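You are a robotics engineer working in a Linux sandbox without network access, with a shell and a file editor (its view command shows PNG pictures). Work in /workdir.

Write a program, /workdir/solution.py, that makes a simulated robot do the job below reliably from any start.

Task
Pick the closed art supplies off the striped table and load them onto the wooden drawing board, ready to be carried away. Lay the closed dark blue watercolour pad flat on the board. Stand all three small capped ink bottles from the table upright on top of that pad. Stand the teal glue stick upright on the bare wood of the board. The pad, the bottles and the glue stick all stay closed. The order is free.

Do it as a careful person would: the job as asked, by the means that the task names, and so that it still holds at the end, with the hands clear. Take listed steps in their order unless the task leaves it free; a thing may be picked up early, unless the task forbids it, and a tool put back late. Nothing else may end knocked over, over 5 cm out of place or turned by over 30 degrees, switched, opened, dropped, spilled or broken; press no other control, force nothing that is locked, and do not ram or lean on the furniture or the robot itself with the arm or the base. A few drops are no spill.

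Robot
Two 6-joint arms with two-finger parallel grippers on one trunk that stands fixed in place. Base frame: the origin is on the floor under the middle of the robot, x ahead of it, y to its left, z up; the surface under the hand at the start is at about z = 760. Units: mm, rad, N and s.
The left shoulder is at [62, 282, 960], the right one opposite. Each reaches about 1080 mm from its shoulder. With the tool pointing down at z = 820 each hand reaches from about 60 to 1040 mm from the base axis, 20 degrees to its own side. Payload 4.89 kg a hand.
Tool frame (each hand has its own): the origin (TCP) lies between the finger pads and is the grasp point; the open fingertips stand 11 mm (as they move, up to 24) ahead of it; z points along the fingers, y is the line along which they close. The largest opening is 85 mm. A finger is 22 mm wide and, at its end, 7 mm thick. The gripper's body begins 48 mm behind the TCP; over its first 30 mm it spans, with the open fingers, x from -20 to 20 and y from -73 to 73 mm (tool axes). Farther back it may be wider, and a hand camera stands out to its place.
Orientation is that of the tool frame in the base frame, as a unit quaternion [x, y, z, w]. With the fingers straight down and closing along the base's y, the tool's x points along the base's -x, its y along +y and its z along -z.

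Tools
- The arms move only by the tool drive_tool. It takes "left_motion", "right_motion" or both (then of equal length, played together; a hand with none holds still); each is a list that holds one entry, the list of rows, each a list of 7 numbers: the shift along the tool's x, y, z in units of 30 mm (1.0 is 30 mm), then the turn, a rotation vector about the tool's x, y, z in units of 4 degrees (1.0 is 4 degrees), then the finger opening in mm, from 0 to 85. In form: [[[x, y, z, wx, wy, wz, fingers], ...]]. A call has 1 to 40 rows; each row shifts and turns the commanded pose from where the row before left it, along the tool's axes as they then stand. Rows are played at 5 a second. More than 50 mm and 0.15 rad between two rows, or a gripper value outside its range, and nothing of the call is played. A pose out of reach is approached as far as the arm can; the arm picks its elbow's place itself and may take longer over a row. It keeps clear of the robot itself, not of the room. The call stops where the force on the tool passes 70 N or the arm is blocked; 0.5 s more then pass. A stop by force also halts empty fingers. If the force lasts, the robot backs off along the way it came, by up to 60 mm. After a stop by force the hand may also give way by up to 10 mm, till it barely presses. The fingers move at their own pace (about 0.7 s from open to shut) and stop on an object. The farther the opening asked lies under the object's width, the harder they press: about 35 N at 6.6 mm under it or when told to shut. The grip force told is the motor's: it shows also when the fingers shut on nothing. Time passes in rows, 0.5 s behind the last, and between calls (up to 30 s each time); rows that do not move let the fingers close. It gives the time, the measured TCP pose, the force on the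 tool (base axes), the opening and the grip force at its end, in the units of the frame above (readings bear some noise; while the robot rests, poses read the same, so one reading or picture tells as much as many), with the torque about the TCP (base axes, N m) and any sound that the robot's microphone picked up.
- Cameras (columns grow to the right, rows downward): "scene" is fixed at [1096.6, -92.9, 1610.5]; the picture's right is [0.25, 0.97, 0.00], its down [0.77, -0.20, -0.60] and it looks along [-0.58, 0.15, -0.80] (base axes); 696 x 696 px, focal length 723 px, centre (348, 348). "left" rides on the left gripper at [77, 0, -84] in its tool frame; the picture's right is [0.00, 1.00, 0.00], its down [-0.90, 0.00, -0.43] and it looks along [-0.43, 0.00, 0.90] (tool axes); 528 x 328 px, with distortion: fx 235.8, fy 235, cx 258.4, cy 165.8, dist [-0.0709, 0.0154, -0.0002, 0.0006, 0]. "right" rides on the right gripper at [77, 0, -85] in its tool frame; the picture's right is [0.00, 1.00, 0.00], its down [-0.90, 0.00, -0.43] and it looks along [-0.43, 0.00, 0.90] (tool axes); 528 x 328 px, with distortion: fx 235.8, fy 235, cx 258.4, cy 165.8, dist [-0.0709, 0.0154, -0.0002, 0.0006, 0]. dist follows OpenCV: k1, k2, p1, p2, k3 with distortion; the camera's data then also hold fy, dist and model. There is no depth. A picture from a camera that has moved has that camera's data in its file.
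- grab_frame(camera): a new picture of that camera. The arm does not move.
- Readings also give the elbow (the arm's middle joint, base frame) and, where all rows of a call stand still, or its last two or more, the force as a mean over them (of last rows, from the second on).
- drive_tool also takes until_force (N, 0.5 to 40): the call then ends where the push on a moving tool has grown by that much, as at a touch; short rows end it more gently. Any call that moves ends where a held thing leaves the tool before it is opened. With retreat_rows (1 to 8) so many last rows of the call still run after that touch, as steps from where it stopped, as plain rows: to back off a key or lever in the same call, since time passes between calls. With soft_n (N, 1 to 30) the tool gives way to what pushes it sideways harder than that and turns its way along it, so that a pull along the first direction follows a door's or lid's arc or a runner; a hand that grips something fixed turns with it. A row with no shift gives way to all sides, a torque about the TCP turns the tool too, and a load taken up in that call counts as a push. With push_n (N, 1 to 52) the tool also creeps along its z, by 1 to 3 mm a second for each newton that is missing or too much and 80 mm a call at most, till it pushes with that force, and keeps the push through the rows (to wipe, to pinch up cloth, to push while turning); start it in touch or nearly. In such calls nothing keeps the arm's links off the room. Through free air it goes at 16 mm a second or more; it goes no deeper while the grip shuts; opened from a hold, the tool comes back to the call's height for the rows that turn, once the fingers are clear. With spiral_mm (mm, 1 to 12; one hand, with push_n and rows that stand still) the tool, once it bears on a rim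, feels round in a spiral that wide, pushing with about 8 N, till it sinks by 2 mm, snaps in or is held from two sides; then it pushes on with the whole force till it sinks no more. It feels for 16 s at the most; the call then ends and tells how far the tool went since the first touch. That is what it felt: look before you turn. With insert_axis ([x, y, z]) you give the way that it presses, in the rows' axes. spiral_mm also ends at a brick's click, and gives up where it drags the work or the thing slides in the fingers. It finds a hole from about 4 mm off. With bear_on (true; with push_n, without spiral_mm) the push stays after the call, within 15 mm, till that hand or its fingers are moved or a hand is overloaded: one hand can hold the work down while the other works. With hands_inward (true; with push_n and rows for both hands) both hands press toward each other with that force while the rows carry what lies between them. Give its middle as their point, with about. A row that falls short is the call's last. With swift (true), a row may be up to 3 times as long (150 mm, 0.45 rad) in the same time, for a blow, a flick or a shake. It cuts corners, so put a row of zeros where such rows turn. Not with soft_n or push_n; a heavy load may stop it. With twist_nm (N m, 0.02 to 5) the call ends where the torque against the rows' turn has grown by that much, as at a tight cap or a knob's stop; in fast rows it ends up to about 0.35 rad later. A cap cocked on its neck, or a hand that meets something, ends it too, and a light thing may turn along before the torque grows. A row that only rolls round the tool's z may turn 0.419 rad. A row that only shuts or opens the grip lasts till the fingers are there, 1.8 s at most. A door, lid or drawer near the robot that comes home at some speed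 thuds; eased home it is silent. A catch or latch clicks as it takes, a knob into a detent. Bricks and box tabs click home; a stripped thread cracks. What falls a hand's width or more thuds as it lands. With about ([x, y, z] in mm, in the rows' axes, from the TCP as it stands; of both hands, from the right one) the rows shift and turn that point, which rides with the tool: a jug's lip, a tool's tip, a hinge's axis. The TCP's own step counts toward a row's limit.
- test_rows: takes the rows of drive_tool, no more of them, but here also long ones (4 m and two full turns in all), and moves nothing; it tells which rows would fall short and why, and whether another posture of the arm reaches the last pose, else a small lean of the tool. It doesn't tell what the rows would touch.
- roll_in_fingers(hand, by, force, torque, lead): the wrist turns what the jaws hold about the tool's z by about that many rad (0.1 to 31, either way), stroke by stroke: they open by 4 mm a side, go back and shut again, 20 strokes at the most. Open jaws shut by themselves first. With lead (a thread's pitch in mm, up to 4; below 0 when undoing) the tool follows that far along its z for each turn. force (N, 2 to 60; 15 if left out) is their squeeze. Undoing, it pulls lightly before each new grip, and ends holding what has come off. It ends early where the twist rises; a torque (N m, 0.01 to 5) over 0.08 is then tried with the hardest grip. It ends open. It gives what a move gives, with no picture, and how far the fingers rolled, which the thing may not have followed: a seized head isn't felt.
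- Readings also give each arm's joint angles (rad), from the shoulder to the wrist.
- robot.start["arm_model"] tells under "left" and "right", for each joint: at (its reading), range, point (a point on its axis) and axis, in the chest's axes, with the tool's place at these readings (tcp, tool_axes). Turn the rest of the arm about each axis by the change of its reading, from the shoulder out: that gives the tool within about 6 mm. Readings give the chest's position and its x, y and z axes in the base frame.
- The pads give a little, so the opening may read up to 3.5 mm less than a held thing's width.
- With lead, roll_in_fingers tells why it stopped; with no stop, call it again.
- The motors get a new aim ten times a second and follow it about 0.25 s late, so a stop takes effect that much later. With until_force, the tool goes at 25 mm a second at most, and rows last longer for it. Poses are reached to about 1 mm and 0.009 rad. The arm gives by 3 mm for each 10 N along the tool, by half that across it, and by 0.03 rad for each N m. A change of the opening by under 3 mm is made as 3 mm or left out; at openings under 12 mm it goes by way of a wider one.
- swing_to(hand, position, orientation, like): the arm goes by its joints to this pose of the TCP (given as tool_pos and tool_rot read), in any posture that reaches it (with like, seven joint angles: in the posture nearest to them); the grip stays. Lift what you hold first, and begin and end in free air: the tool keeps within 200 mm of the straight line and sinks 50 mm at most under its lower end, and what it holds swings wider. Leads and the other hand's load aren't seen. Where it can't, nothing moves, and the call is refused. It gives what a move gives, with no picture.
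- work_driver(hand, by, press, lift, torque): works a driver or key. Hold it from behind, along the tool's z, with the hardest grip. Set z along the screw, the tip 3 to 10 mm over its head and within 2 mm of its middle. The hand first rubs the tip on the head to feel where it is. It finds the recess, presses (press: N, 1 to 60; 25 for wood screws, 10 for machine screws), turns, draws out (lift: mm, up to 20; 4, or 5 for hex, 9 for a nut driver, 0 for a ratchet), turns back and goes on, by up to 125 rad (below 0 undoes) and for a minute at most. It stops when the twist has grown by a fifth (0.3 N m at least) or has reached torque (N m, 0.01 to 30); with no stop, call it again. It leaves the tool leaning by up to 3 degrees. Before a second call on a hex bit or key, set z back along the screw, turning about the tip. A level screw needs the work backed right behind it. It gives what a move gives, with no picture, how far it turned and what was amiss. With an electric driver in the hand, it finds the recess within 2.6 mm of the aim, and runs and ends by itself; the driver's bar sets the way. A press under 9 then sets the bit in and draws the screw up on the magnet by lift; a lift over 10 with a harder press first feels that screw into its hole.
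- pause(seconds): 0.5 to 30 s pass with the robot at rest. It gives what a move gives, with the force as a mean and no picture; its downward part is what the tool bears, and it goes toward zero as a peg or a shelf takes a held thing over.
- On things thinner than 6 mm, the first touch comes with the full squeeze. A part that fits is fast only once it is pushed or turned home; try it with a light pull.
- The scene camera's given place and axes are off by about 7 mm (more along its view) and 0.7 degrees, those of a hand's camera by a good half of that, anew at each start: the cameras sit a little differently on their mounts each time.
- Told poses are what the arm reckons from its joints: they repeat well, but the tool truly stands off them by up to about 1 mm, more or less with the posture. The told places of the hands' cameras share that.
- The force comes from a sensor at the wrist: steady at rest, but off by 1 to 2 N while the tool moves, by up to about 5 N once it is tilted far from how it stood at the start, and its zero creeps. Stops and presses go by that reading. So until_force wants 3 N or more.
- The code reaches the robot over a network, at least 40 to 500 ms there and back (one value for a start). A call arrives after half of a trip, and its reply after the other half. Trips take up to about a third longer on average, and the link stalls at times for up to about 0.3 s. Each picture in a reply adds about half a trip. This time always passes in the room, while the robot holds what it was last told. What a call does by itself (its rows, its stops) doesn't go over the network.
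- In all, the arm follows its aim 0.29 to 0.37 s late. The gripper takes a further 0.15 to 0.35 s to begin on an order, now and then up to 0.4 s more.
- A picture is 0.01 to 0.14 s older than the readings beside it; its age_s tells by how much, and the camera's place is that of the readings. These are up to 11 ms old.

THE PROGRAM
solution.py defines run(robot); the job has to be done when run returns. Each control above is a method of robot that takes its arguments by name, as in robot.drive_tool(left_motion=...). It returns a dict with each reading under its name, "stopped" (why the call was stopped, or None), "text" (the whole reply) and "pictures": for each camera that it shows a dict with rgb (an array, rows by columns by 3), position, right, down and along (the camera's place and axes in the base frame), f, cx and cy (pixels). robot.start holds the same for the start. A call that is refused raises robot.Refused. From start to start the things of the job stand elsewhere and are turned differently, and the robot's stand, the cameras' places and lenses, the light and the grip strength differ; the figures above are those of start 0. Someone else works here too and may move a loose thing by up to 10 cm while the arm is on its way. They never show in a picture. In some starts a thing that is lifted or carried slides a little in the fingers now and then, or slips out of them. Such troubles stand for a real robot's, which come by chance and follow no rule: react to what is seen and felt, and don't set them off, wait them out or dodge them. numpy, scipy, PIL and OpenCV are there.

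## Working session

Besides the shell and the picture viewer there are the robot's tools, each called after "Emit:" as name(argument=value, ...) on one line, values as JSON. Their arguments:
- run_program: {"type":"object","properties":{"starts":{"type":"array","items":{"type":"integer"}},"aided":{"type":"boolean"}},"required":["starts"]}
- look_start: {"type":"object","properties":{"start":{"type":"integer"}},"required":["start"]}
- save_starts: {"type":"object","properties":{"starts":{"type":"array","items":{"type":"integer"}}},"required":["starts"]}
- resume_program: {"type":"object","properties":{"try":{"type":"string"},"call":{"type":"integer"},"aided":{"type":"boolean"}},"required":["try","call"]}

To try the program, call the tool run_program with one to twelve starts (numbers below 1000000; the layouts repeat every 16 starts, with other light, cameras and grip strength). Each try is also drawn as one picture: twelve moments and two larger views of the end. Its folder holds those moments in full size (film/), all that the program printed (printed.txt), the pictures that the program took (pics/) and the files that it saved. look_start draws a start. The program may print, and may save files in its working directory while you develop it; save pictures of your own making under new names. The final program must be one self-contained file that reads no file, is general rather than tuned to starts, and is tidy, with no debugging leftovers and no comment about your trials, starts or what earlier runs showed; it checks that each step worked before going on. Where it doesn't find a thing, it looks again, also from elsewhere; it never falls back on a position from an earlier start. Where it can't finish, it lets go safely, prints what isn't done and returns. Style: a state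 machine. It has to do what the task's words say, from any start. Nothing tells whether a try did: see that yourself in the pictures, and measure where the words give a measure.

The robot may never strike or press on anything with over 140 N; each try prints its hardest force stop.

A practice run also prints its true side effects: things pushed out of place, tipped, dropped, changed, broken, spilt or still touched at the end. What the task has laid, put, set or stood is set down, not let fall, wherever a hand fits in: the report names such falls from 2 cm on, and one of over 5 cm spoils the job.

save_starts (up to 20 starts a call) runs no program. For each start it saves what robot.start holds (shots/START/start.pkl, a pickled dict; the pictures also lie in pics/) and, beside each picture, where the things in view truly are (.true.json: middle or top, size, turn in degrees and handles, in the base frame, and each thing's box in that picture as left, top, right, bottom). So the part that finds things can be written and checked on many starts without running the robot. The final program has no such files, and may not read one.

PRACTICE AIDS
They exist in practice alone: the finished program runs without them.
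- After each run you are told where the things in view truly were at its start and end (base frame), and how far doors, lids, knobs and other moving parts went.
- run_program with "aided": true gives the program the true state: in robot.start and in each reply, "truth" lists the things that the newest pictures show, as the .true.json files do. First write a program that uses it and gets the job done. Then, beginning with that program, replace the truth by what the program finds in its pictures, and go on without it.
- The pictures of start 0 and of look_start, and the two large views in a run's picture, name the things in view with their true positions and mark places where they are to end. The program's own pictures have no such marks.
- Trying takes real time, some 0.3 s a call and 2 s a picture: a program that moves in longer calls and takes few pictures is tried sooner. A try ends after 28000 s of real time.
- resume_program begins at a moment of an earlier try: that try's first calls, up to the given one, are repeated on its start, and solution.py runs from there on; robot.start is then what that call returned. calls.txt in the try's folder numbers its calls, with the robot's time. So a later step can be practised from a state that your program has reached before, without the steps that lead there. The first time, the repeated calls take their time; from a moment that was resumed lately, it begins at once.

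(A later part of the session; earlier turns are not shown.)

Emit:
run_program(starts=[520012,530013,540014,550015,560000,570001,580002,590003,600004,610005,620006,630007])

```text
start 520012: the program ran to its end; ended at 332 s after 180 calls; force stops 0; side effects: none; picture: runs/036_start520012/film.png
truly, at the start (base frame, mm): small watercolour block middle [592.0, -99.0, 765.0], turned -91.0 degrees; drawing board middle [608.0, 329.0, 763.0], turned 179.0 degrees; red ink bottle middle [570.0, -260.0, 791.0], turned -90.0 degrees; green ink bottle middle [680.0, -300.0, 791.0], turned -90.0 degrees; blue ink bottle middle [700.0, 0.0, 791.0], turned -90.0 degrees; glue stick middle [900.0, 133.0, 808.0], turned -6.0 degrees; lid middle [570.0, -260.0, 818.0], turned -90.0 degrees; lid middle [680.0, -300.0, 818.0], turned -90.0 degrees; small watercolour block cover middle [590.0, -99.0, 772.0], turned to -0.0 degrees (shut 0.0, open 180.0); lid middle [700.0, 0.0, 818.0], turned -90.0 degrees; mixing flap middle [840.0, -215.0, 772.0], turned to 180.0 degrees (shut 0.0, open 180.0); paper towel middle [820.0, -145.0, 760.0], its own corners [[767.0, -64.0, 761.0], [740.0, -201.0, 760.0], [873.0, -227.0, 760.0], [899.0, -89.0, 761.0]], 0% lying open; mixing dish middle [795.0, -410.0, 767.0], turned -87.0 degrees; silver pan middle [910.0, -221.0, 767.0], turned -90.0 degrees; bright gold pan middle [911.0, -205.0, 767.0], turned -90.0 degrees; pearl blue pan middle [910.0, -237.0, 767.0], turned -90.0 degrees
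truly, at the end (base frame, mm): small watercolour block middle [608.0, 327.0, 771.0], turned -91.0 degrees; drawing board middle [608.0, 329.0, 763.0], turned 179.0 degrees; red ink bottle middle [578.0, 273.0, 809.0], turned -49.0 degrees; green ink bottle middle [631.0, 325.0, 809.0], turned 12.0 degrees; blue ink bottle middle [581.0, 377.0, 809.0], turned -56.0 degrees; glue stick middle [745.0, 230.0, 814.0], turned -3.0 degrees; lid middle [581.0, 377.0, 836.0], turned -56.0 degrees; lid middle [578.0, 273.0, 836.0], turned -49.0 degrees; lid middle [631.0, 325.0, 836.0], turned 12.0 degrees; small watercolour block cover middle [606.0, 327.0, 778.0], turned to -0.0 degrees (shut 0.0, open 180.0)
truly, parts that move: small watercolour block cover turns from 0 (shut) to 180 (open) degrees: -0 at the start, -0 to -0 on the way, -0 at the end; mixing flap turns from 0 (shut) to 180 (open) degrees: 180 at the start, 180 to 180 on the way, 180 at the end; tube drawer slides from 0 (shut) to 300 (open) mm: 0 at the start, 0 to 0 on the way, 0 at the end
Done.

start 530013: the program ran to its end; ended at 253 s after 140 calls; force stops 0; side effects: none; picture: runs/036_start530013/film.png
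truly, at the start (base frame, mm): small watercolour block middle [535.0, -66.0, 765.0], turned -25.0 degrees; drawing board middle [584.0, 442.0, 763.0], turned -95.0 degrees; red ink bottle middle [570.0, -210.0, 791.0], turned -90.0 degrees; green ink bottle middle [680.0, -250.0, 791.0], turned -90.0 degrees; blue ink bottle middle [700.0, 50.0, 791.0], turned -90.0 degrees; glue stick middle [798.0, 195.0, 808.0], turned -26.0 degrees; lid middle [570.0, -210.0, 818.0], turned -90.0 degrees; lid middle [680.0, -250.0, 818.0], turned -90.0 degrees; lid middle [700.0, 50.0, 818.0], turned -90.0 degrees; small watercolour block cover middle [534.0, -67.0, 772.0], turned to -0.0 degrees (shut 0.0, open 180.0); mixing flap middle [840.0, -165.0, 772.0], turned to 180.0 degrees (shut 0.0, open 180.0); mixing dish middle [795.0, -360.0, 767.0], turned -87.0 degrees; paper towel middle [820.0, -95.0, 760.0], its own corners [[767.0, -14.0, 761.0], [740.0, -151.0, 760.0], [873.0, -177.0, 760.0], [899.0, -39.0, 761.0]], 0% lying open; pearl green pan middle [910.0, -203.0, 767.0], turned -90.0 degrees; pearl blue pan middle [910.0, -187.0, 767.0], turned -90.0 degrees; silver pan middle [910.0, -171.0, 767.0], turned -90.0 degrees
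truly, at the end (base frame, mm): small watercolour block middle [581.0, 379.0, 771.0], turned -94.0 degrees; drawing board middle [584.0, 442.0, 763.0], turned -95.0 degrees; red ink bottle middle [605.0, 378.0, 809.0], turned -70.0 degrees; green ink bottle middle [550.0, 331.0, 809.0], turned -45.0 degrees; blue ink bottle middle [556.0, 431.0, 809.0], turned -54.0 degrees; glue stick middle [656.0, 540.0, 814.0], turned 4.0 degrees; lid middle [550.0, 331.0, 836.0], turned -45.0 degrees; lid middle [556.0, 431.0, 836.0], turned -54.0 degrees; lid middle [605.0, 378.0, 836.0], turned -70.0 degrees; small watercolour block cover middle [579.0, 379.0, 778.0], turned to -0.0 degrees (shut 0.0, open 180.0)
truly, parts that move: small watercolour block cover turns from 0 (shut) to 180 (open) degrees: -0 at the start, -0 to -0 on the way, -0 at the end; mixing flap turns from 0 (shut) to 180 (open) degrees: 180 at the start, 180 to 180 on the way, 180 at the end; tube drawer slides from 0 (shut) to 300 (open) mm: 0 at the start, 0 to 0 on the way, 0 at the end; brush drawer slides from 0 (shut) to 300 (open) mm: 0 at the start, 0 to 0 on the way, 0 at the end
Done.

start 540014: the program ran to its end; ended at 273 s after 138 calls; force stops 0; side effects: none; picture: runs/036_start540014/film.png
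truly, at the start (base frame, mm): small watercolour block middle [540.0, -46.0, 765.0], turned -41.0 degrees; drawing board middle [632.0, 322.0, 763.0], turned -171.0 degrees; red ink bottle middle [570.0, -260.0, 791.0], turned -90.0 degrees; green ink bottle middle [680.0, -300.0, 791.0], turned -90.0 degrees; blue ink bottle middle [700.0, 0.0, 791.0], turned -90.0 degrees; glue stick middle [976.0, 273.0, 808.0], turned -23.0 degrees; lid middle [570.0, -260.0, 818.0], turned -90.0 degrees; small watercolour block cover middle [539.0, -47.0, 772.0], turned to -0.0 degrees (shut 0.0, open 180.0); lid middle [680.0, -300.0, 818.0], turned -90.0 degrees; lid middle [700.0, 0.0, 818.0], turned -90.0 degrees; paper towel middle [820.0, -145.0, 760.0], its own corners [[767.0, -64.0, 761.0], [740.0, -201.0, 760.0], [873.0, -227.0, 760.0], [899.0, -89.0, 761.0]], 0% lying open; mixing flap middle [840.0, -215.0, 772.0], turned to 180.0 degrees (shut 0.0, open 180.0); mixing dish middle [795.0, -410.0, 767.0], turned -87.0 degrees
truly, at the end (base frame, mm): small watercolour block middle [590.0, 314.0, 771.0], turned -81.0 degrees; drawing board middle [632.0, 322.0, 763.0], turned -171.0 degrees; red ink bottle middle [617.0, 317.0, 809.0], turned -62.0 degrees; green ink bottle middle [572.0, 257.0, 809.0], turned -45.0 degrees; blue ink bottle middle [557.0, 360.0, 809.0], turned -58.0 degrees; glue stick middle [785.0, 250.0, 814.0], turned -25.0 degrees; lid middle [557.0, 360.0, 836.0], turned -58.0 degrees; lid middle [572.0, 257.0, 836.0], turned -45.0 degrees; lid middle [617.0, 317.0, 836.0], turned -62.0 degrees; small watercolour block cover middle [589.0, 314.0, 778.0], turned to -0.0 degrees (shut 0.0, open 180.0)
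truly, parts that move: small watercolour block cover turns from 0 (shut) to 180 (open) degrees: -0 at the start, -0 to -0 on the way, -0 at the end; mixing flap turns from 0 (shut) to 180 (open) degrees: 180 at the start, 180 to 180 on the way, 180 at the end; tube drawer slides from 0 (shut) to 300 (open) mm: 0 at the start, 0 to 0 on the way, 0 at the end; brush drawer slides from 0 (shut) to 300 (open) mm: 0 at the start, 0 to 0 on the way, 0 at the end
Done.

start 550015: the program ran to its end; ended at 297 s after 138 calls; force stops 0; side effects: none; picture: runs/036_start550015/film.png
truly, at the start (base frame, mm): small watercolour block middle [539.0, -43.0, 765.0], turned 170.0 degrees; drawing board middle [574.0, 332.0, 763.0], turned 79.0 degrees; red ink bottle middle [570.0, -210.0, 791.0], turned -90.0 degrees; green ink bottle middle [680.0, -250.0, 791.0], turned -90.0 degrees; blue ink bottle middle [700.0, 50.0, 791.0], turned -90.0 degrees; glue stick middle [899.0, 263.0, 808.0], turned -24.0 degrees; lid middle [570.0, -210.0, 818.0], turned -90.0 degrees; lid middle [680.0, -250.0, 818.0], turned -90.0 degrees; small watercolour block cover middle [539.0, -42.0, 772.0], turned to -0.0 degrees (shut 0.0, open 180.0); mixing dish middle [795.0, -360.0, 767.0], turned -87.0 degrees; mixing flap middle [840.0, -165.0, 772.0], turned to 180.0 degrees (shut 0.0, open 180.0); lid middle [700.0, 50.0, 818.0], turned -90.0 degrees; paper towel middle [820.0, -95.0, 760.0], its own corners [[767.0, -14.0, 761.0], [740.0, -151.0, 760.0], [873.0, -177.0, 760.0], [899.0, -39.0, 761.0]], 0% lying open; pearl green pan middle [910.0, -203.0, 767.0], turned -90.0 degrees; pearl blue pan middle [910.0, -187.0, 767.0], turned -90.0 degrees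; silver pan middle [910.0, -171.0, 767.0], turned -90.0 degrees
truly, at the end (base frame, mm): small watercolour block middle [562.0, 271.0, 771.0], turned -100.0 degrees; drawing board middle [574.0, 332.0, 763.0], turned 79.0 degrees; red ink bottle middle [587.0, 263.0, 809.0], turned 4.0 degrees; green ink bottle middle [526.0, 223.0, 809.0], turned -49.0 degrees; blue ink bottle middle [544.0, 326.0, 809.0], turned -66.0 degrees; glue stick middle [654.0, 423.0, 814.0], turned -10.0 degrees; lid middle [544.0, 326.0, 836.0], turned -66.0 degrees; lid middle [587.0, 263.0, 836.0], turned 4.0 degrees; lid middle [526.0, 223.0, 836.0], turned -49.0 degrees; small watercolour block cover middle [561.0, 272.0, 778.0], turned to -0.0 degrees (shut 0.0, open 180.0)
truly, parts that move: small watercolour block cover turns from 0 (shut) to 180 (open) degrees: -0 at the start, -0 to -0 on the way, -0 at the end; mixing flap turns from 0 (shut) to 180 (open) degrees: 180 at the start, 180 to 180 on the way, 180 at the end; brush drawer slides from 0 (shut) to 300 (open) mm: 0 at the start, 0 to 0 on the way, 0 at the end; tube drawer slides from 0 (shut) to 300 (open) mm: 0 at the start, 0 to 0 on the way, 0 at the end
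Done.

start 560000: the program ran to its end; ended at 237 s after 138 calls; force stops 0; side effects: none; picture: runs/036_start560000/film.png
truly, at the start (base frame, mm): small watercolour block middle [515.0, -100.0, 765.0], turned 0.0 degrees; drawing board middle [655.0, 258.0, 763.0], turned 85.0 degrees; red ink bottle middle [570.0, -260.0, 791.0], turned -90.0 degrees; green ink bottle middle [680.0, -300.0, 791.0], turned -90.0 degrees; blue ink bottle middle [700.0, 0.0, 791.0], turned -90.0 degrees; glue stick middle [849.0, 287.0, 808.0], turned 36.0 degrees; lid middle [680.0, -300.0, 818.0], turned -90.0 degrees; lid middle [570.0, -260.0, 818.0], turned -90.0 degrees; mixing dish middle [795.0, -410.0, 767.0], turned -87.0 degrees; mixing flap middle [840.0, -215.0, 772.0], turned to 180.0 degrees (shut 0.0, open 180.0); paper towel middle [820.0, -145.0, 760.0], its own corners [[767.0, -64.0, 761.0], [740.0, -201.0, 760.0], [873.0, -227.0, 760.0], [899.0, -89.0, 761.0]], 0% lying open; pearl green pan middle [910.0, -253.0, 767.0], turned -90.0 degrees; small watercolour block cover middle [515.0, -102.0, 772.0], turned to -0.0 degrees (shut 0.0, open 180.0); pearl blue pan middle [910.0, -237.0, 767.0], turned -90.0 degrees; silver pan middle [910.0, -221.0, 767.0], turned -90.0 degrees; lid middle [700.0, 0.0, 818.0], turned -90.0 degrees
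truly, at the end (base frame, mm): small watercolour block middle [652.0, 197.0, 771.0], turned 85.0 degrees; drawing board middle [655.0, 258.0, 763.0], turned 85.0 degrees; red ink bottle middle [674.0, 196.0, 809.0], turned -118.0 degrees; green ink bottle middle [619.0, 147.0, 809.0], turned -54.0 degrees; blue ink bottle middle [633.0, 251.0, 809.0], turned -70.0 degrees; glue stick middle [727.0, 358.0, 814.0], turned 42.0 degrees; lid middle [633.0, 251.0, 836.0], turned -70.0 degrees; lid middle [674.0, 196.0, 836.0], turned -118.0 degrees; lid middle [619.0, 147.0, 836.0], turned -54.0 degrees; small watercolour block cover middle [653.0, 197.0, 778.0], turned to -0.0 degrees (shut 0.0, open 180.0)
truly, parts that move: mixing flap turns from 0 (shut) to 180 (open) degrees: 180 at the start, 180 to 180 on the way, 180 at the end; small watercolour block cover turns from 0 (shut) to 180 (open) degrees: -0 at the start, -0 to -0 on the way, -0 at the end; brush drawer slides from 0 (shut) to 300 (open) mm: 0 at the start, 0 to 0 on the way, 0 at the end; tube drawer slides from 0 (shut) to 300 (open) mm: 0 at the start, 0 to 0 on the way, 0 at the end
Done.

start 570001: the program ran to its end; ended at 309 s after 176 calls; force stops 0; side effects: none; picture: runs/036_start570001/film.png
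truly, at the start (base frame, mm): small watercolour block middle [465.0, -69.0, 765.0], turned 100.0 degrees; drawing board middle [541.0, 288.0, 763.0], turned 86.0 degrees; red ink bottle middle [520.0, -260.0, 791.0], turned -90.0 degrees; green ink bottle middle [630.0, -300.0, 791.0], turned -90.0 degrees; blue ink bottle middle [650.0, 0.0, 791.0], turned -90.0 degrees; glue stick middle [782.0, 174.0, 808.0], turned 10.0 degrees; lid middle [630.0, -300.0, 818.0], turned -90.0 degrees; lid middle [520.0, -260.0, 818.0], turned -90.0 degrees; lid middle [650.0, 0.0, 818.0], turned -90.0 degrees; mixing flap middle [790.0, -215.0, 772.0], turned to 180.0 degrees (shut 0.0, open 180.0); paper towel middle [770.0, -145.0, 760.0], its own corners [[717.0, -64.0, 761.0], [690.0, -201.0, 760.0], [823.0, -227.0, 760.0], [849.0, -89.0, 761.0]], 0% lying open; silver pan middle [860.0, -221.0, 767.0], turned -90.0 degrees; bright gold pan middle [861.0, -205.0, 767.0], turned -90.0 degrees; small watercolour block cover middle [466.0, -69.0, 772.0], turned to -0.0 degrees (shut 0.0, open 180.0); pearl blue pan middle [860.0, -237.0, 767.0], turned -90.0 degrees; pale gold pan middle [861.0, -189.0, 767.0], turned -90.0 degrees
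truly, at the end (base frame, mm): small watercolour block middle [537.0, 226.0, 771.0], turned 86.0 degrees; drawing board middle [541.0, 288.0, 763.0], turned 86.0 degrees; red ink bottle middle [508.0, 175.0, 809.0], turned -51.0 degrees; green ink bottle middle [564.0, 226.0, 809.0], turned 14.0 degrees; blue ink bottle middle [517.0, 279.0, 809.0], turned -66.0 degrees; glue stick middle [611.0, 388.0, 814.0], turned 30.0 degrees; lid middle [517.0, 279.0, 836.0], turned -66.0 degrees; lid middle [564.0, 226.0, 836.0], turned 14.0 degrees; lid middle [508.0, 175.0, 836.0], turned -51.0 degrees; small watercolour block cover middle [539.0, 226.0, 778.0], turned to -0.0 degrees (shut 0.0, open 180.0); paper towel middle [770.0, -145.0, 760.0], its own corners [[717.0, -64.0, 761.0], [690.0, -201.0, 760.0], [823.0, -227.0, 760.0], [849.0, -89.0, 761.0]], 0% lying open
truly, parts that move: mixing flap turns from 0 (shut) to 180 (open) degrees: 180 at the start, 180 to 180 on the way, 180 at the end; small watercolour block cover turns from 0 (shut) to 180 (open) degrees: -0 at the start, -0 to -0 on the way, -0 at the end
Done.

start 580002: the program ran to its end; ended at 217 s after 138 calls; force stops 0; side effects: none; picture: runs/036_start580002/film.png
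truly, at the start (base frame, mm): small watercolour block middle [547.0, -52.0, 765.0], turned 104.0 degrees; drawing board middle [581.0, 289.0, 763.0], turned 0.0 degrees; red ink bottle middle [570.0, -210.0, 791.0], turned -90.0 degrees; green ink bottle middle [680.0, -250.0, 791.0], turned -90.0 degrees; blue ink bottle middle [700.0, 50.0, 791.0], turned -90.0 degrees; glue stick middle [852.0, 463.0, 808.0], turned 36.0 degrees; lid middle [570.0, -210.0, 818.0], turned -90.0 degrees; lid middle [680.0, -250.0, 818.0], turned -90.0 degrees; small watercolour block cover middle [548.0, -52.0, 772.0], turned to -0.0 degrees (shut 0.0, open 180.0); lid middle [700.0, 50.0, 818.0], turned -90.0 degrees; paper towel middle [820.0, -95.0, 760.0], its own corners [[767.0, -14.0, 761.0], [740.0, -151.0, 760.0], [873.0, -177.0, 760.0], [899.0, -39.0, 761.0]], 0% lying open; mixing flap middle [840.0, -165.0, 772.0], turned to 180.0 degrees (shut 0.0, open 180.0); mixing dish middle [795.0, -360.0, 767.0], turned -87.0 degrees
truly, at the end (base frame, mm): small watercolour block middle [579.0, 288.0, 771.0], turned 90.0 degrees; drawing board middle [581.0, 289.0, 763.0], turned 0.0 degrees; red ink bottle middle [606.0, 287.0, 809.0], turned -65.0 degrees; green ink bottle middle [554.0, 233.0, 809.0], turned -55.0 degrees; blue ink bottle middle [555.0, 339.0, 809.0], turned -64.0 degrees; glue stick middle [722.0, 385.0, 814.0], turned 32.0 degrees; lid middle [555.0, 339.0, 836.0], turned -64.0 degrees; lid middle [606.0, 287.0, 836.0], turned -65.0 degrees; lid middle [554.0, 233.0, 836.0], turned -55.0 degrees; small watercolour block cover middle [581.0, 288.0, 778.0], turned to -0.0 degrees (shut 0.0, open 180.0)
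truly, parts that move: small watercolour block cover turns from 0 (shut) to 180 (open) degrees: -0 at the start, -0 to -0 on the way, -0 at the end; mixing flap turns from 0 (shut) to 180 (open) degrees: 180 at the start, 180 to 180 on the way, 180 at the end; tube drawer slides from 0 (shut) to 300 (open) mm: 0 at the start, 0 to 0 on the way, 0 at the end; brush drawer slides from 0 (shut) to 300 (open) mm: 0 at the start, 0 to 0 on the way, 0 at the end
Done.

start 590003: the program ran to its end; ended at 237 s after 138 calls; force stops 0; side effects: none; picture: runs/036_start590003/film.png
truly, at the start (base frame, mm): small watercolour block middle [583.0, -77.0, 765.0], turned 8.0 degrees; drawing board middle [651.0, 273.0, 763.0], turned -123.0 degrees; red ink bottle middle [620.0, -260.0, 791.0], turned -90.0 degrees; green ink bottle middle [730.0, -300.0, 791.0], turned -90.0 degrees; blue ink bottle middle [750.0, 0.0, 791.0], turned -90.0 degrees; glue stick middle [1040.0, 153.0, 808.0], turned -104.0 degrees; lid middle [620.0, -260.0, 818.0], turned -90.0 degrees; lid middle [730.0, -300.0, 818.0], turned -90.0 degrees; lid middle [750.0, 0.0, 818.0], turned -90.0 degrees; small watercolour block cover middle [583.0, -79.0, 772.0], turned to -0.0 degrees (shut 0.0, open 180.0); blank sheet middle [875.0, 590.0, 760.0], its own corners [[795.0, 667.0, 761.0], [806.0, 502.0, 761.0], [956.0, 513.0, 761.0], [944.0, 677.0, 761.0]], 0% lying open; mixing dish middle [845.0, -410.0, 767.0], turned -87.0 degrees; flower painting middle [943.0, 30.0, 761.0], its own corners [[864.0, 112.0, 762.0], [875.0, -57.0, 763.0], [1020.0, -50.0, 762.0], [1014.0, 115.0, 762.0]], 0% lying open; mixing flap middle [890.0, -215.0, 772.0], turned to 180.0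 degrees (shut 0.0, open 180.0)
truly, at the end (base frame, mm): small watercolour block middle [618.0, 221.0, 771.0], turned 57.0 degrees; drawing board middle [651.0, 273.0, 763.0], turned -123.0 degrees; red ink bottle middle [639.0, 202.0, 809.0], turned -10.0 degrees; green ink bottle middle [568.0, 190.0, 809.0], turned -48.0 degrees; blue ink bottle middle [626.0, 277.0, 809.0], turned -69.0 degrees; glue stick middle [805.0, 341.0, 814.0], turned -92.0 degrees; lid middle [626.0, 277.0, 836.0], turned -69.0 degrees; lid middle [568.0, 190.0, 836.0], turned -48.0 degrees; lid middle [639.0, 202.0, 836.0], turned -10.0 degrees; small watercolour block cover middle [619.0, 220.0, 778.0], turned to -0.0 degrees (shut 0.0, open 180.0)
truly, parts that move: small watercolour block cover turns from 0 (shut) to 180 (open) degrees: -0 at the start, -0 to -0 on the way, -0 at the end; mixing flap turns from 0 (shut) to 180 (open) degrees: 180 at the start, 180 to 180 on the way, 180 at the end; brush drawer slides from 0 (shut) to 300 (open) mm: 0 at the start, 0 to 0 on the way, 0 at the end; tube drawer slides from 0 (shut) to 300 (open) mm: 0 at the start, 0 to 0 on the way, 0 at the end
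Done.

start 600004: the program ran to its end; ended at 274 s after 174 calls; force stops 0; side effects: none; picture: runs/036_start600004/film.png
truly, at the start (base frame, mm): small watercolour block middle [537.0, -45.0, 765.0], turned -114.0 degrees; drawing board middle [734.0, 279.0, 763.0], turned -175.0 degrees; red ink bottle middle [570.0, -260.0, 791.0], turned -90.0 degrees; green ink bottle middle [680.0, -300.0, 791.0], turned -90.0 degrees; blue ink bottle middle [700.0, 0.0, 791.0], turned -90.0 degrees; glue stick middle [955.0, 204.0, 808.0], turned -16.0 degrees; lid middle [680.0, -300.0, 818.0], turned -90.0 degrees; lid middle [570.0, -260.0, 818.0], turned -90.0 degrees; mixing dish middle [795.0, -410.0, 767.0], turned -87.0 degrees; mixing flap middle [840.0, -215.0, 772.0], turned to 180.0 degrees (shut 0.0, open 180.0); lid middle [700.0, 0.0, 818.0], turned -90.0 degrees; paper towel middle [820.0, -145.0, 760.0], its own corners [[767.0, -64.0, 761.0], [740.0, -201.0, 760.0], [873.0, -227.0, 760.0], [899.0, -89.0, 761.0]], 0% lying open; small watercolour block cover middle [536.0, -45.0, 772.0], turned to -0.0 degrees (shut 0.0, open 180.0); pearl green pan middle [910.0, -253.0, 767.0], turned -90.0 degrees; pearl blue pan middle [910.0, -237.0, 767.0], turned -90.0 degrees; silver pan middle [910.0, -221.0, 767.0], turned -90.0 degrees
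truly, at the end (base frame, mm): small watercolour block middle [649.0, 272.0, 771.0], turned -86.0 degrees; drawing board middle [734.0, 279.0, 763.0], turned -175.0 degrees; red ink bottle middle [671.0, 274.0, 809.0], turned -63.0 degrees; green ink bottle middle [625.0, 216.0, 809.0], turned -49.0 degrees; blue ink bottle middle [617.0, 320.0, 809.0], turned -95.0 degrees; glue stick middle [843.0, 224.0, 814.0], turned -16.0 degrees; lid middle [617.0, 320.0, 836.0], turned -95.0 degrees; lid middle [625.0, 216.0, 836.0], turned -49.0 degrees; lid middle [671.0, 274.0, 836.0], turned -63.0 degrees; small watercolour block cover middle [648.0, 272.0, 778.0], turned to -0.0 degrees (shut 0.0, open 180.0)
truly, parts that move: mixing flap turns from 0 (shut) to 180 (open) degrees: 180 at the start, 180 to 180 on the way, 180 at the end; small watercolour block cover turns from 0 (shut) to 180 (open) degrees: -0 at the start, -0 to -0 on the way, -0 at the end; brush drawer slides from 0 (shut) to 300 (open) mm: 0 at the start, 0 to 0 on the way, 0 at the end; tube drawer slides from 0 (shut) to 300 (open) mm: 0 at the start, 0 to 0 on the way, 0 at the end
The ink bottle slipped out of the fingers.
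The ink bottle slipped out of the fingers.
Done.

start 610005: the program ran to its end; ended at 259 s after 156 calls; force stops 0; side effects: none; picture: runs/036_start610005/film.png
truly, at the start (base frame, mm): small watercolour block middle [557.0, -174.0, 765.0], turned 162.0 degrees; drawing board middle [625.0, 144.0, 763.0], turned 177.0 degrees; red ink bottle middle [570.0, -310.0, 791.0], turned -90.0 degrees; green ink bottle middle [680.0, -350.0, 791.0], turned -90.0 degrees; blue ink bottle middle [700.0, -50.0, 791.0], turned -90.0 degrees; glue stick middle [1031.0, 75.0, 808.0], turned -75.0 degrees; lid middle [570.0, -310.0, 818.0], turned -90.0 degrees; lid middle [680.0, -350.0, 818.0], turned -90.0 degrees; small watercolour block cover middle [557.0, -173.0, 772.0], turned to -0.0 degrees (shut 0.0, open 180.0); lid middle [700.0, -50.0, 818.0], turned -90.0 degrees; mixing flap middle [840.0, -265.0, 772.0], turned to 180.0 degrees (shut 0.0, open 180.0); mixing dish middle [795.0, -460.0, 767.0], turned -87.0 degrees; paper towel middle [820.0, -195.0, 760.0], its own corners [[767.0, -114.0, 761.0], [740.0, -251.0, 760.0], [873.0, -277.0, 760.0], [899.0, -139.0, 761.0]], 0% lying open; blank sheet middle [825.0, 540.0, 760.0], its own corners [[745.0, 617.0, 761.0], [756.0, 452.0, 761.0], [906.0, 463.0, 761.0], [894.0, 627.0, 761.0]], 0% lying open; kneaded eraser middle [1014.0, 158.0, 766.0]; flower painting middle [893.0, -20.0, 761.0], its own corners [[814.0, 62.0, 762.0], [825.0, -107.0, 763.0], [970.0, -100.0, 762.0], [964.0, 65.0, 762.0]], 0% lying open
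truly, at the end (base frame, mm): small watercolour block middle [536.0, 149.0, 771.0], turned 87.0 degrees; drawing board middle [625.0, 144.0, 763.0], turned 177.0 degrees; red ink bottle middle [564.0, 148.0, 809.0], turned -109.0 degrees; green ink bottle middle [509.0, 99.0, 809.0], turned -45.0 degrees; blue ink bottle middle [512.0, 201.0, 809.0], turned -66.0 degrees; glue stick middle [725.0, 77.0, 814.0], turned -64.0 degrees; lid middle [512.0, 201.0, 836.0], turned -66.0 degrees; lid middle [564.0, 148.0, 836.0], turned -109.0 degrees; lid middle [509.0, 99.0, 836.0], turned -45.0 degrees; small watercolour block cover middle [537.0, 149.0, 778.0], turned to -0.0 degrees (shut 0.0, open 180.0)
truly, parts that move: small watercolour block cover turns from 0 (shut) to 180 (open) degrees: -0 at the start, -0 to -0 on the way, -0 at the end; mixing flap turns from 0 (shut) to 180 (open) degrees: 180 at the start, 180 to 180 on the way, 180 at the end; brush drawer slides from 0 (shut) to 300 (open) mm: 0 at the start, 0 to 0 on the way, 0 at the end; tube drawer slides from 0 (shut) to 300 (open) mm: 0 at the start, 0 to 0 on the way, 0 at the end
Done.

start 620006: the program ran to its end; ended at 237 s after 156 calls; force stops 0; side effects: none; picture: runs/036_start620006/film.png
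truly, at the start (base frame, mm): small watercolour block middle [498.0, -98.0, 765.0], turned 176.0 degrees; drawing board middle [597.0, 287.0, 763.0], turned -100.0 degrees; red ink bottle middle [520.0, -210.0, 791.0], turned -90.0 degrees; green ink bottle middle [630.0, -250.0, 791.0], turned -90.0 degrees; blue ink bottle middle [650.0, 50.0, 791.0], turned -90.0 degrees; glue stick middle [868.0, 232.0, 808.0], turned -132.0 degrees; lid middle [630.0, -250.0, 818.0], turned -90.0 degrees; lid middle [520.0, -210.0, 818.0], turned -90.0 degrees; mixing dish middle [745.0, -360.0, 767.0], turned -87.0 degrees; mixing flap middle [790.0, -165.0, 772.0], turned to 180.0 degrees (shut 0.0, open 180.0); pearl green pan middle [860.0, -203.0, 767.0], turned -90.0 degrees; pearl blue pan middle [860.0, -187.0, 767.0], turned -90.0 degrees; paper towel middle [770.0, -95.0, 760.0], its own corners [[717.0, -14.0, 761.0], [690.0, -151.0, 760.0], [823.0, -177.0, 760.0], [849.0, -39.0, 761.0]], 0% lying open; silver pan middle [860.0, -171.0, 767.0], turned -90.0 degrees; mint pan middle [882.0, -251.0, 767.0], turned -90.0 degrees; lime pan middle [882.0, -235.0, 767.0], turned -90.0 degrees
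truly, at the end (base frame, mm): small watercolour block middle [585.0, 224.0, 771.0], turned -100.0 degrees; drawing board middle [597.0, 287.0, 763.0], turned -100.0 degrees; red ink bottle middle [608.0, 216.0, 809.0], turned 0.0 degrees; green ink bottle middle [549.0, 173.0, 809.0], turned -59.0 degrees; blue ink bottle middle [566.0, 275.0, 809.0], turned -101.0 degrees; glue stick middle [677.0, 377.0, 814.0], turned -120.0 degrees; lid middle [566.0, 275.0, 836.0], turned -101.0 degrees; lid middle [608.0, 216.0, 836.0], turned 0.0 degrees; lid middle [549.0, 173.0, 836.0], turned -59.0 degrees; small watercolour block cover middle [584.0, 224.0, 778.0], turned to -0.0 degrees (shut 0.0, open 180.0)
truly, parts that move: mixing flap turns from 0 (shut) to 180 (open) degrees: 180 at the start, 180 to 180 on the way, 180 at the end; small watercolour block cover turns from 0 (shut) to 180 (open) degrees: -0 at the start, -0 to -0 on the way, -0 at the end; tube drawer slides from 0 (shut) to 300 (open) mm: 0 at the start, 0 to 0 on the way, 0 at the end; brush drawer slides from 0 (shut) to 300 (open) mm: 0 at the start, 0 to 0 on the way, 0 at the end
The ink bottle slipped out of the fingers.
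Done.

start 630007: the program ran to its end; ended at 298 s after 158 calls; force stops 0; side effects: none; picture: runs/036_start630007/film.png
truly, at the start (base frame, mm): small watercolour block middle [507.0, -18.0, 765.0], turned 179.0 degrees; drawing board middle [550.0, 266.0, 763.0], turned -172.0 degrees; red ink bottle middle [520.0, -260.0, 791.0], turned -90.0 degrees; green ink bottle middle [630.0, -300.0, 791.0], turned -90.0 degrees; blue ink bottle middle [650.0, 0.0, 791.0], turned -90.0 degrees; glue stick middle [1012.0, 150.0, 808.0], turned 19.0 degrees; lid middle [630.0, -300.0, 818.0], turned -90.0 degrees; lid middle [520.0, -260.0, 818.0], turned -90.0 degrees; mixing flap middle [790.0, -215.0, 772.0], turned to 180.0 degrees (shut 0.0, open 180.0); lid middle [650.0, 0.0, 818.0], turned -90.0 degrees; mixing dish middle [745.0, -410.0, 767.0], turned -87.0 degrees; paper towel middle [770.0, -145.0, 760.0], its own corners [[717.0, -64.0, 761.0], [690.0, -201.0, 760.0], [823.0, -227.0, 760.0], [849.0, -89.0, 761.0]], 0% lying open; pearl green pan middle [860.0, -253.0, 767.0], turned -90.0 degrees; pearl blue pan middle [860.0, -237.0, 767.0], turned -90.0 degrees; silver pan middle [860.0, -221.0, 767.0], turned -90.0 degrees; bright gold pan middle [861.0, -205.0, 767.0], turned -90.0 degrees
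truly, at the end (base frame, mm): small watercolour block middle [553.0, 266.0, 771.0], turned -82.0 degrees; drawing board middle [550.0, 266.0, 763.0], turned -172.0 degrees; red ink bottle middle [577.0, 269.0, 809.0], turned -109.0 degrees; green ink bottle middle [534.0, 213.0, 809.0], turned -45.0 degrees; blue ink bottle middle [519.0, 314.0, 809.0], turned -61.0 degrees; glue stick middle [702.0, 192.0, 814.0], turned 48.0 degrees; lid middle [519.0, 314.0, 836.0], turned -61.0 degrees; lid middle [577.0, 269.0, 836.0], turned -109.0 degrees; lid middle [534.0, 213.0, 836.0], turned -45.0 degrees; small watercolour block cover middle [551.0, 266.0, 778.0], turned to -0.0 degrees (shut 0.0, open 180.0)
truly, parts that move: mixing flap turns from 0 (shut) to 180 (open) degrees: 180 at the start, 180 to 180 on the way, 180 at the end; small watercolour block cover turns from 0 (shut) to 180 (open) degrees: -0 at the start, -0 to -0 on the way, -0 at the end; tube drawer slides from 0 (shut) to 300 (open) mm: 0 at the start, 0 to 0 on the way, 0 at the end; brush drawer slides from 0 (shut) to 300 (open) mm: 0 at the start, 0 to 0 on the way, 0 at the end; water mister trigger turns from 0 (shut) to 20 (open) degrees: -0 at the start, -0 to -0 on the way, -0 at the end
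Done.
```

```bash
cd /workdir; md5sum solution.py dev/final_solution.py runs/036_start520012/solution.py; cd dev; timeout 500 python w6.py 036_start520012 036_start570001 | cut -c1-190
```

```text
e3a3732d2f8cd73bf1cde8be2bbbce3f  solution.py
e3a3732d2f8cd73bf1cde8be2bbbce3f  dev/final_solution.py
e3a3732d2f8cd73bf1cde8be2bbbce3f  runs/036_start520012/solution.py
036_start520012
2 10 board [607. 328.] -1 0.99 pad (array([592., -98., 760.]), 89) i[700, -1, 792] i[680, -301, 792] i[570, -260, 792] g[900, 132, 808]
34 6 board [607. 328.] -1 0.99 pad (array([ 532., -104.,  760.]), 89) i[700, -1, 792] i[572, -260, 792] i[681, -301, 792] g[900, 132, 808]
59 6 board [607. 328.] -1 0.99 pad (array([ 532., -104.,  760.]), 89) i[700, -1, 792] i[680, -301, 792] i[560, -331, 792] g[900, 133, 808]
91 6 board [607. 328.] -1 0.83 pad (array([606., 325., 766.]), 89) i[700, -1, 792] i[680, -301, 792] i[559, -331, 792] g[900, 132, 808]
120 6 board [607. 328.] -1 0.83 pad (array([606., 325., 766.]), 89) i[681, -301, 792] i[580, 377, 810] i[560, -330, 792] g[900, 132, 808]
149 6 board [607. 328.] -1 0.83 pad (array([606., 325., 766.]), 89) i[631, 324, 810] i[580, 377, 810] i[559, -330, 792] g[900, 132, 808]
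178 6 board [607. 328.] -1 0.82 pad (array([606., 325., 766.]), 89) i[577, 273, 810] i[631, 324, 810] i[580, 377, 810] g[900, 132, 808]
203 6 board [607. 328.] -1 0.80 pad (array([606., 325., 766.]), 89) i[577, 273, 810] i[631, 324, 810] i[580, 377, 810] g[745, 230, 814]
036_start570001
2 10 board [540. 288.] 86 0.98 pad (array([464., -66., 760.]), 100) i[648, 1, 792] i[627, -300, 792] i[516, -260, 792] g[781, 175, 808]
32 6 board [540. 288.] 86 0.98 pad (array([ 490., -141.,  760.]), 100) i[648, 1, 792] i[627, -300, 792] i[519, -260, 792] g[781, 175, 808]
58 6 board [540. 288.] 86 0.98 pad (array([ 490., -148.,  760.]), 100) i[648, 1, 792] i[626, -300, 792] i[509, -349, 792] g[781, 175, 808]
88 6 board [540. 288.] 86 0.82 pad (array([538., 226., 766.]), 86) i[648, 1, 792] i[627, -300, 792] i[509, -350, 792] g[781, 175, 808]
118 6 board [540. 287.] 86 0.82 pad (array([538., 225., 766.]), 86) i[516, 279, 810] i[627, -300, 792] i[509, -350, 792] g[781, 175, 808]
146 6 board [540. 287.] 86 0.81 pad (array([537., 225., 766.]), 86) i[563, 226, 810] i[516, 279, 810] i[509, -350, 792] g[781, 175, 808]
174 6 board [540. 288.] 86 0.81 pad (array([538., 226., 766.]), 86) i[563, 226, 810] i[516, 280, 810] i[507, 176, 810] g[781, 175, 808]
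200 6 board [540. 288.] 86 0.79 pad (array([537., 226., 766.]), 86) i[563, 226, 810] i[516, 279, 810] i[507, 176, 810] g[610, 388, 814]
```

View /workdir/runs/036_start600004/film.png

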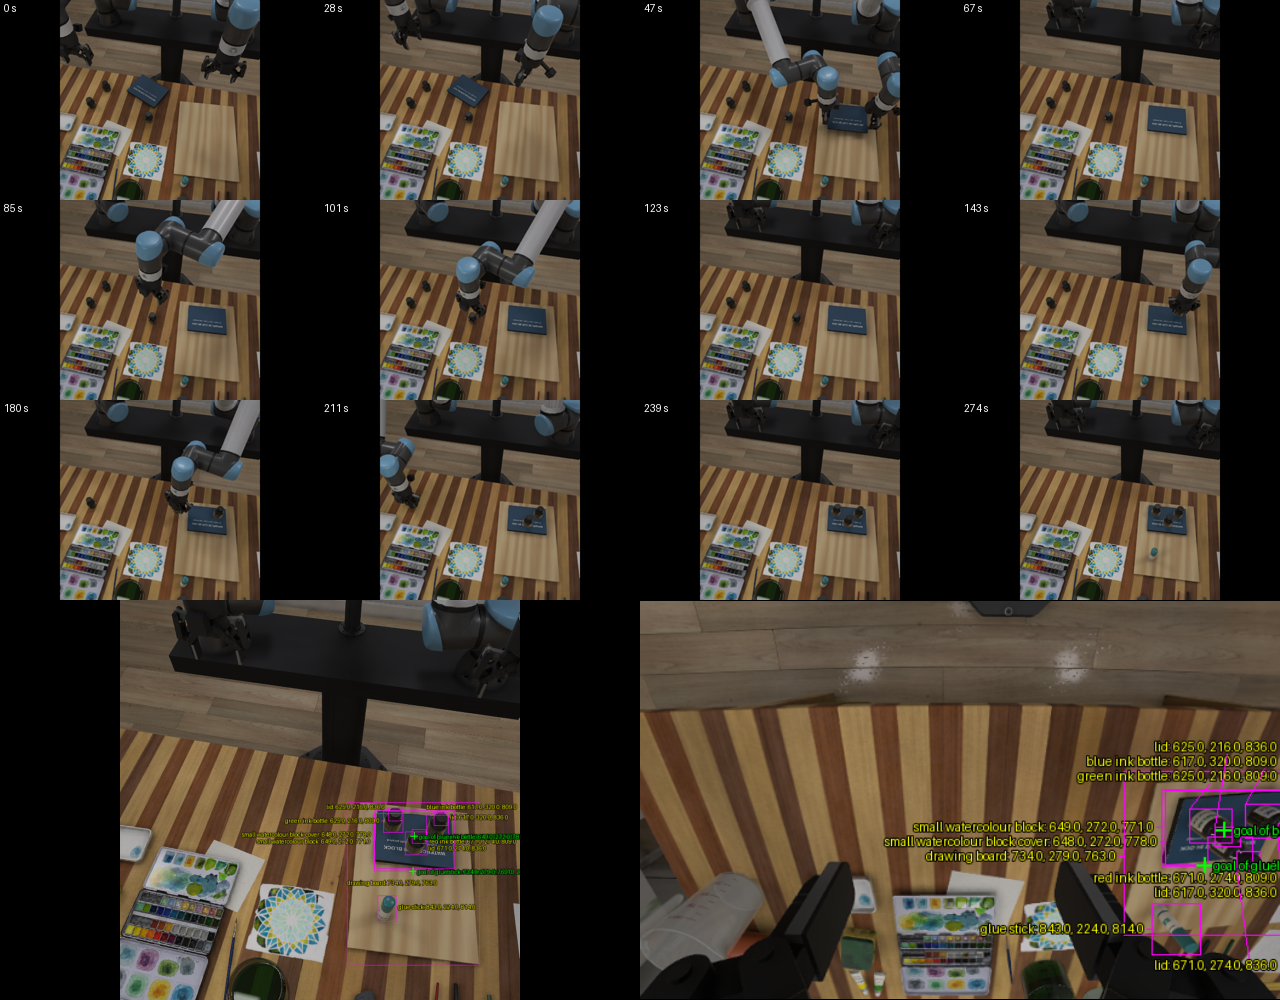

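```bash
cd /workdir && md5sum solution.py dev/final_solution.py && wc -l solution.py && python3 -c "
for s in (640008,650009,660010,670011,680008,690009,700010,710011,720013,730014,740015,750000): print(s, s%16)
" && ls runs | tail -15
```

```text
e3a3732d2f8cd73bf1cde8be2bbbce3f  solution.py
e3a3732d2f8cd73bf1cde8be2bbbce3f  dev/final_solution.py
1252 solution.py
640008 8
650009 9
660010 10
670011 11
680008 8
690009 9
700010 10
710011 11
720013 13
730014 14
740015 15
750000 0
033_start618
034_start620
035_start420002
036_start520012
036_start530013
036_start540014
036_start550015
036_start560000
036_start570001
036_start580002
036_start590003
036_start600004
036_start610005
036_start620006
036_start630007
```

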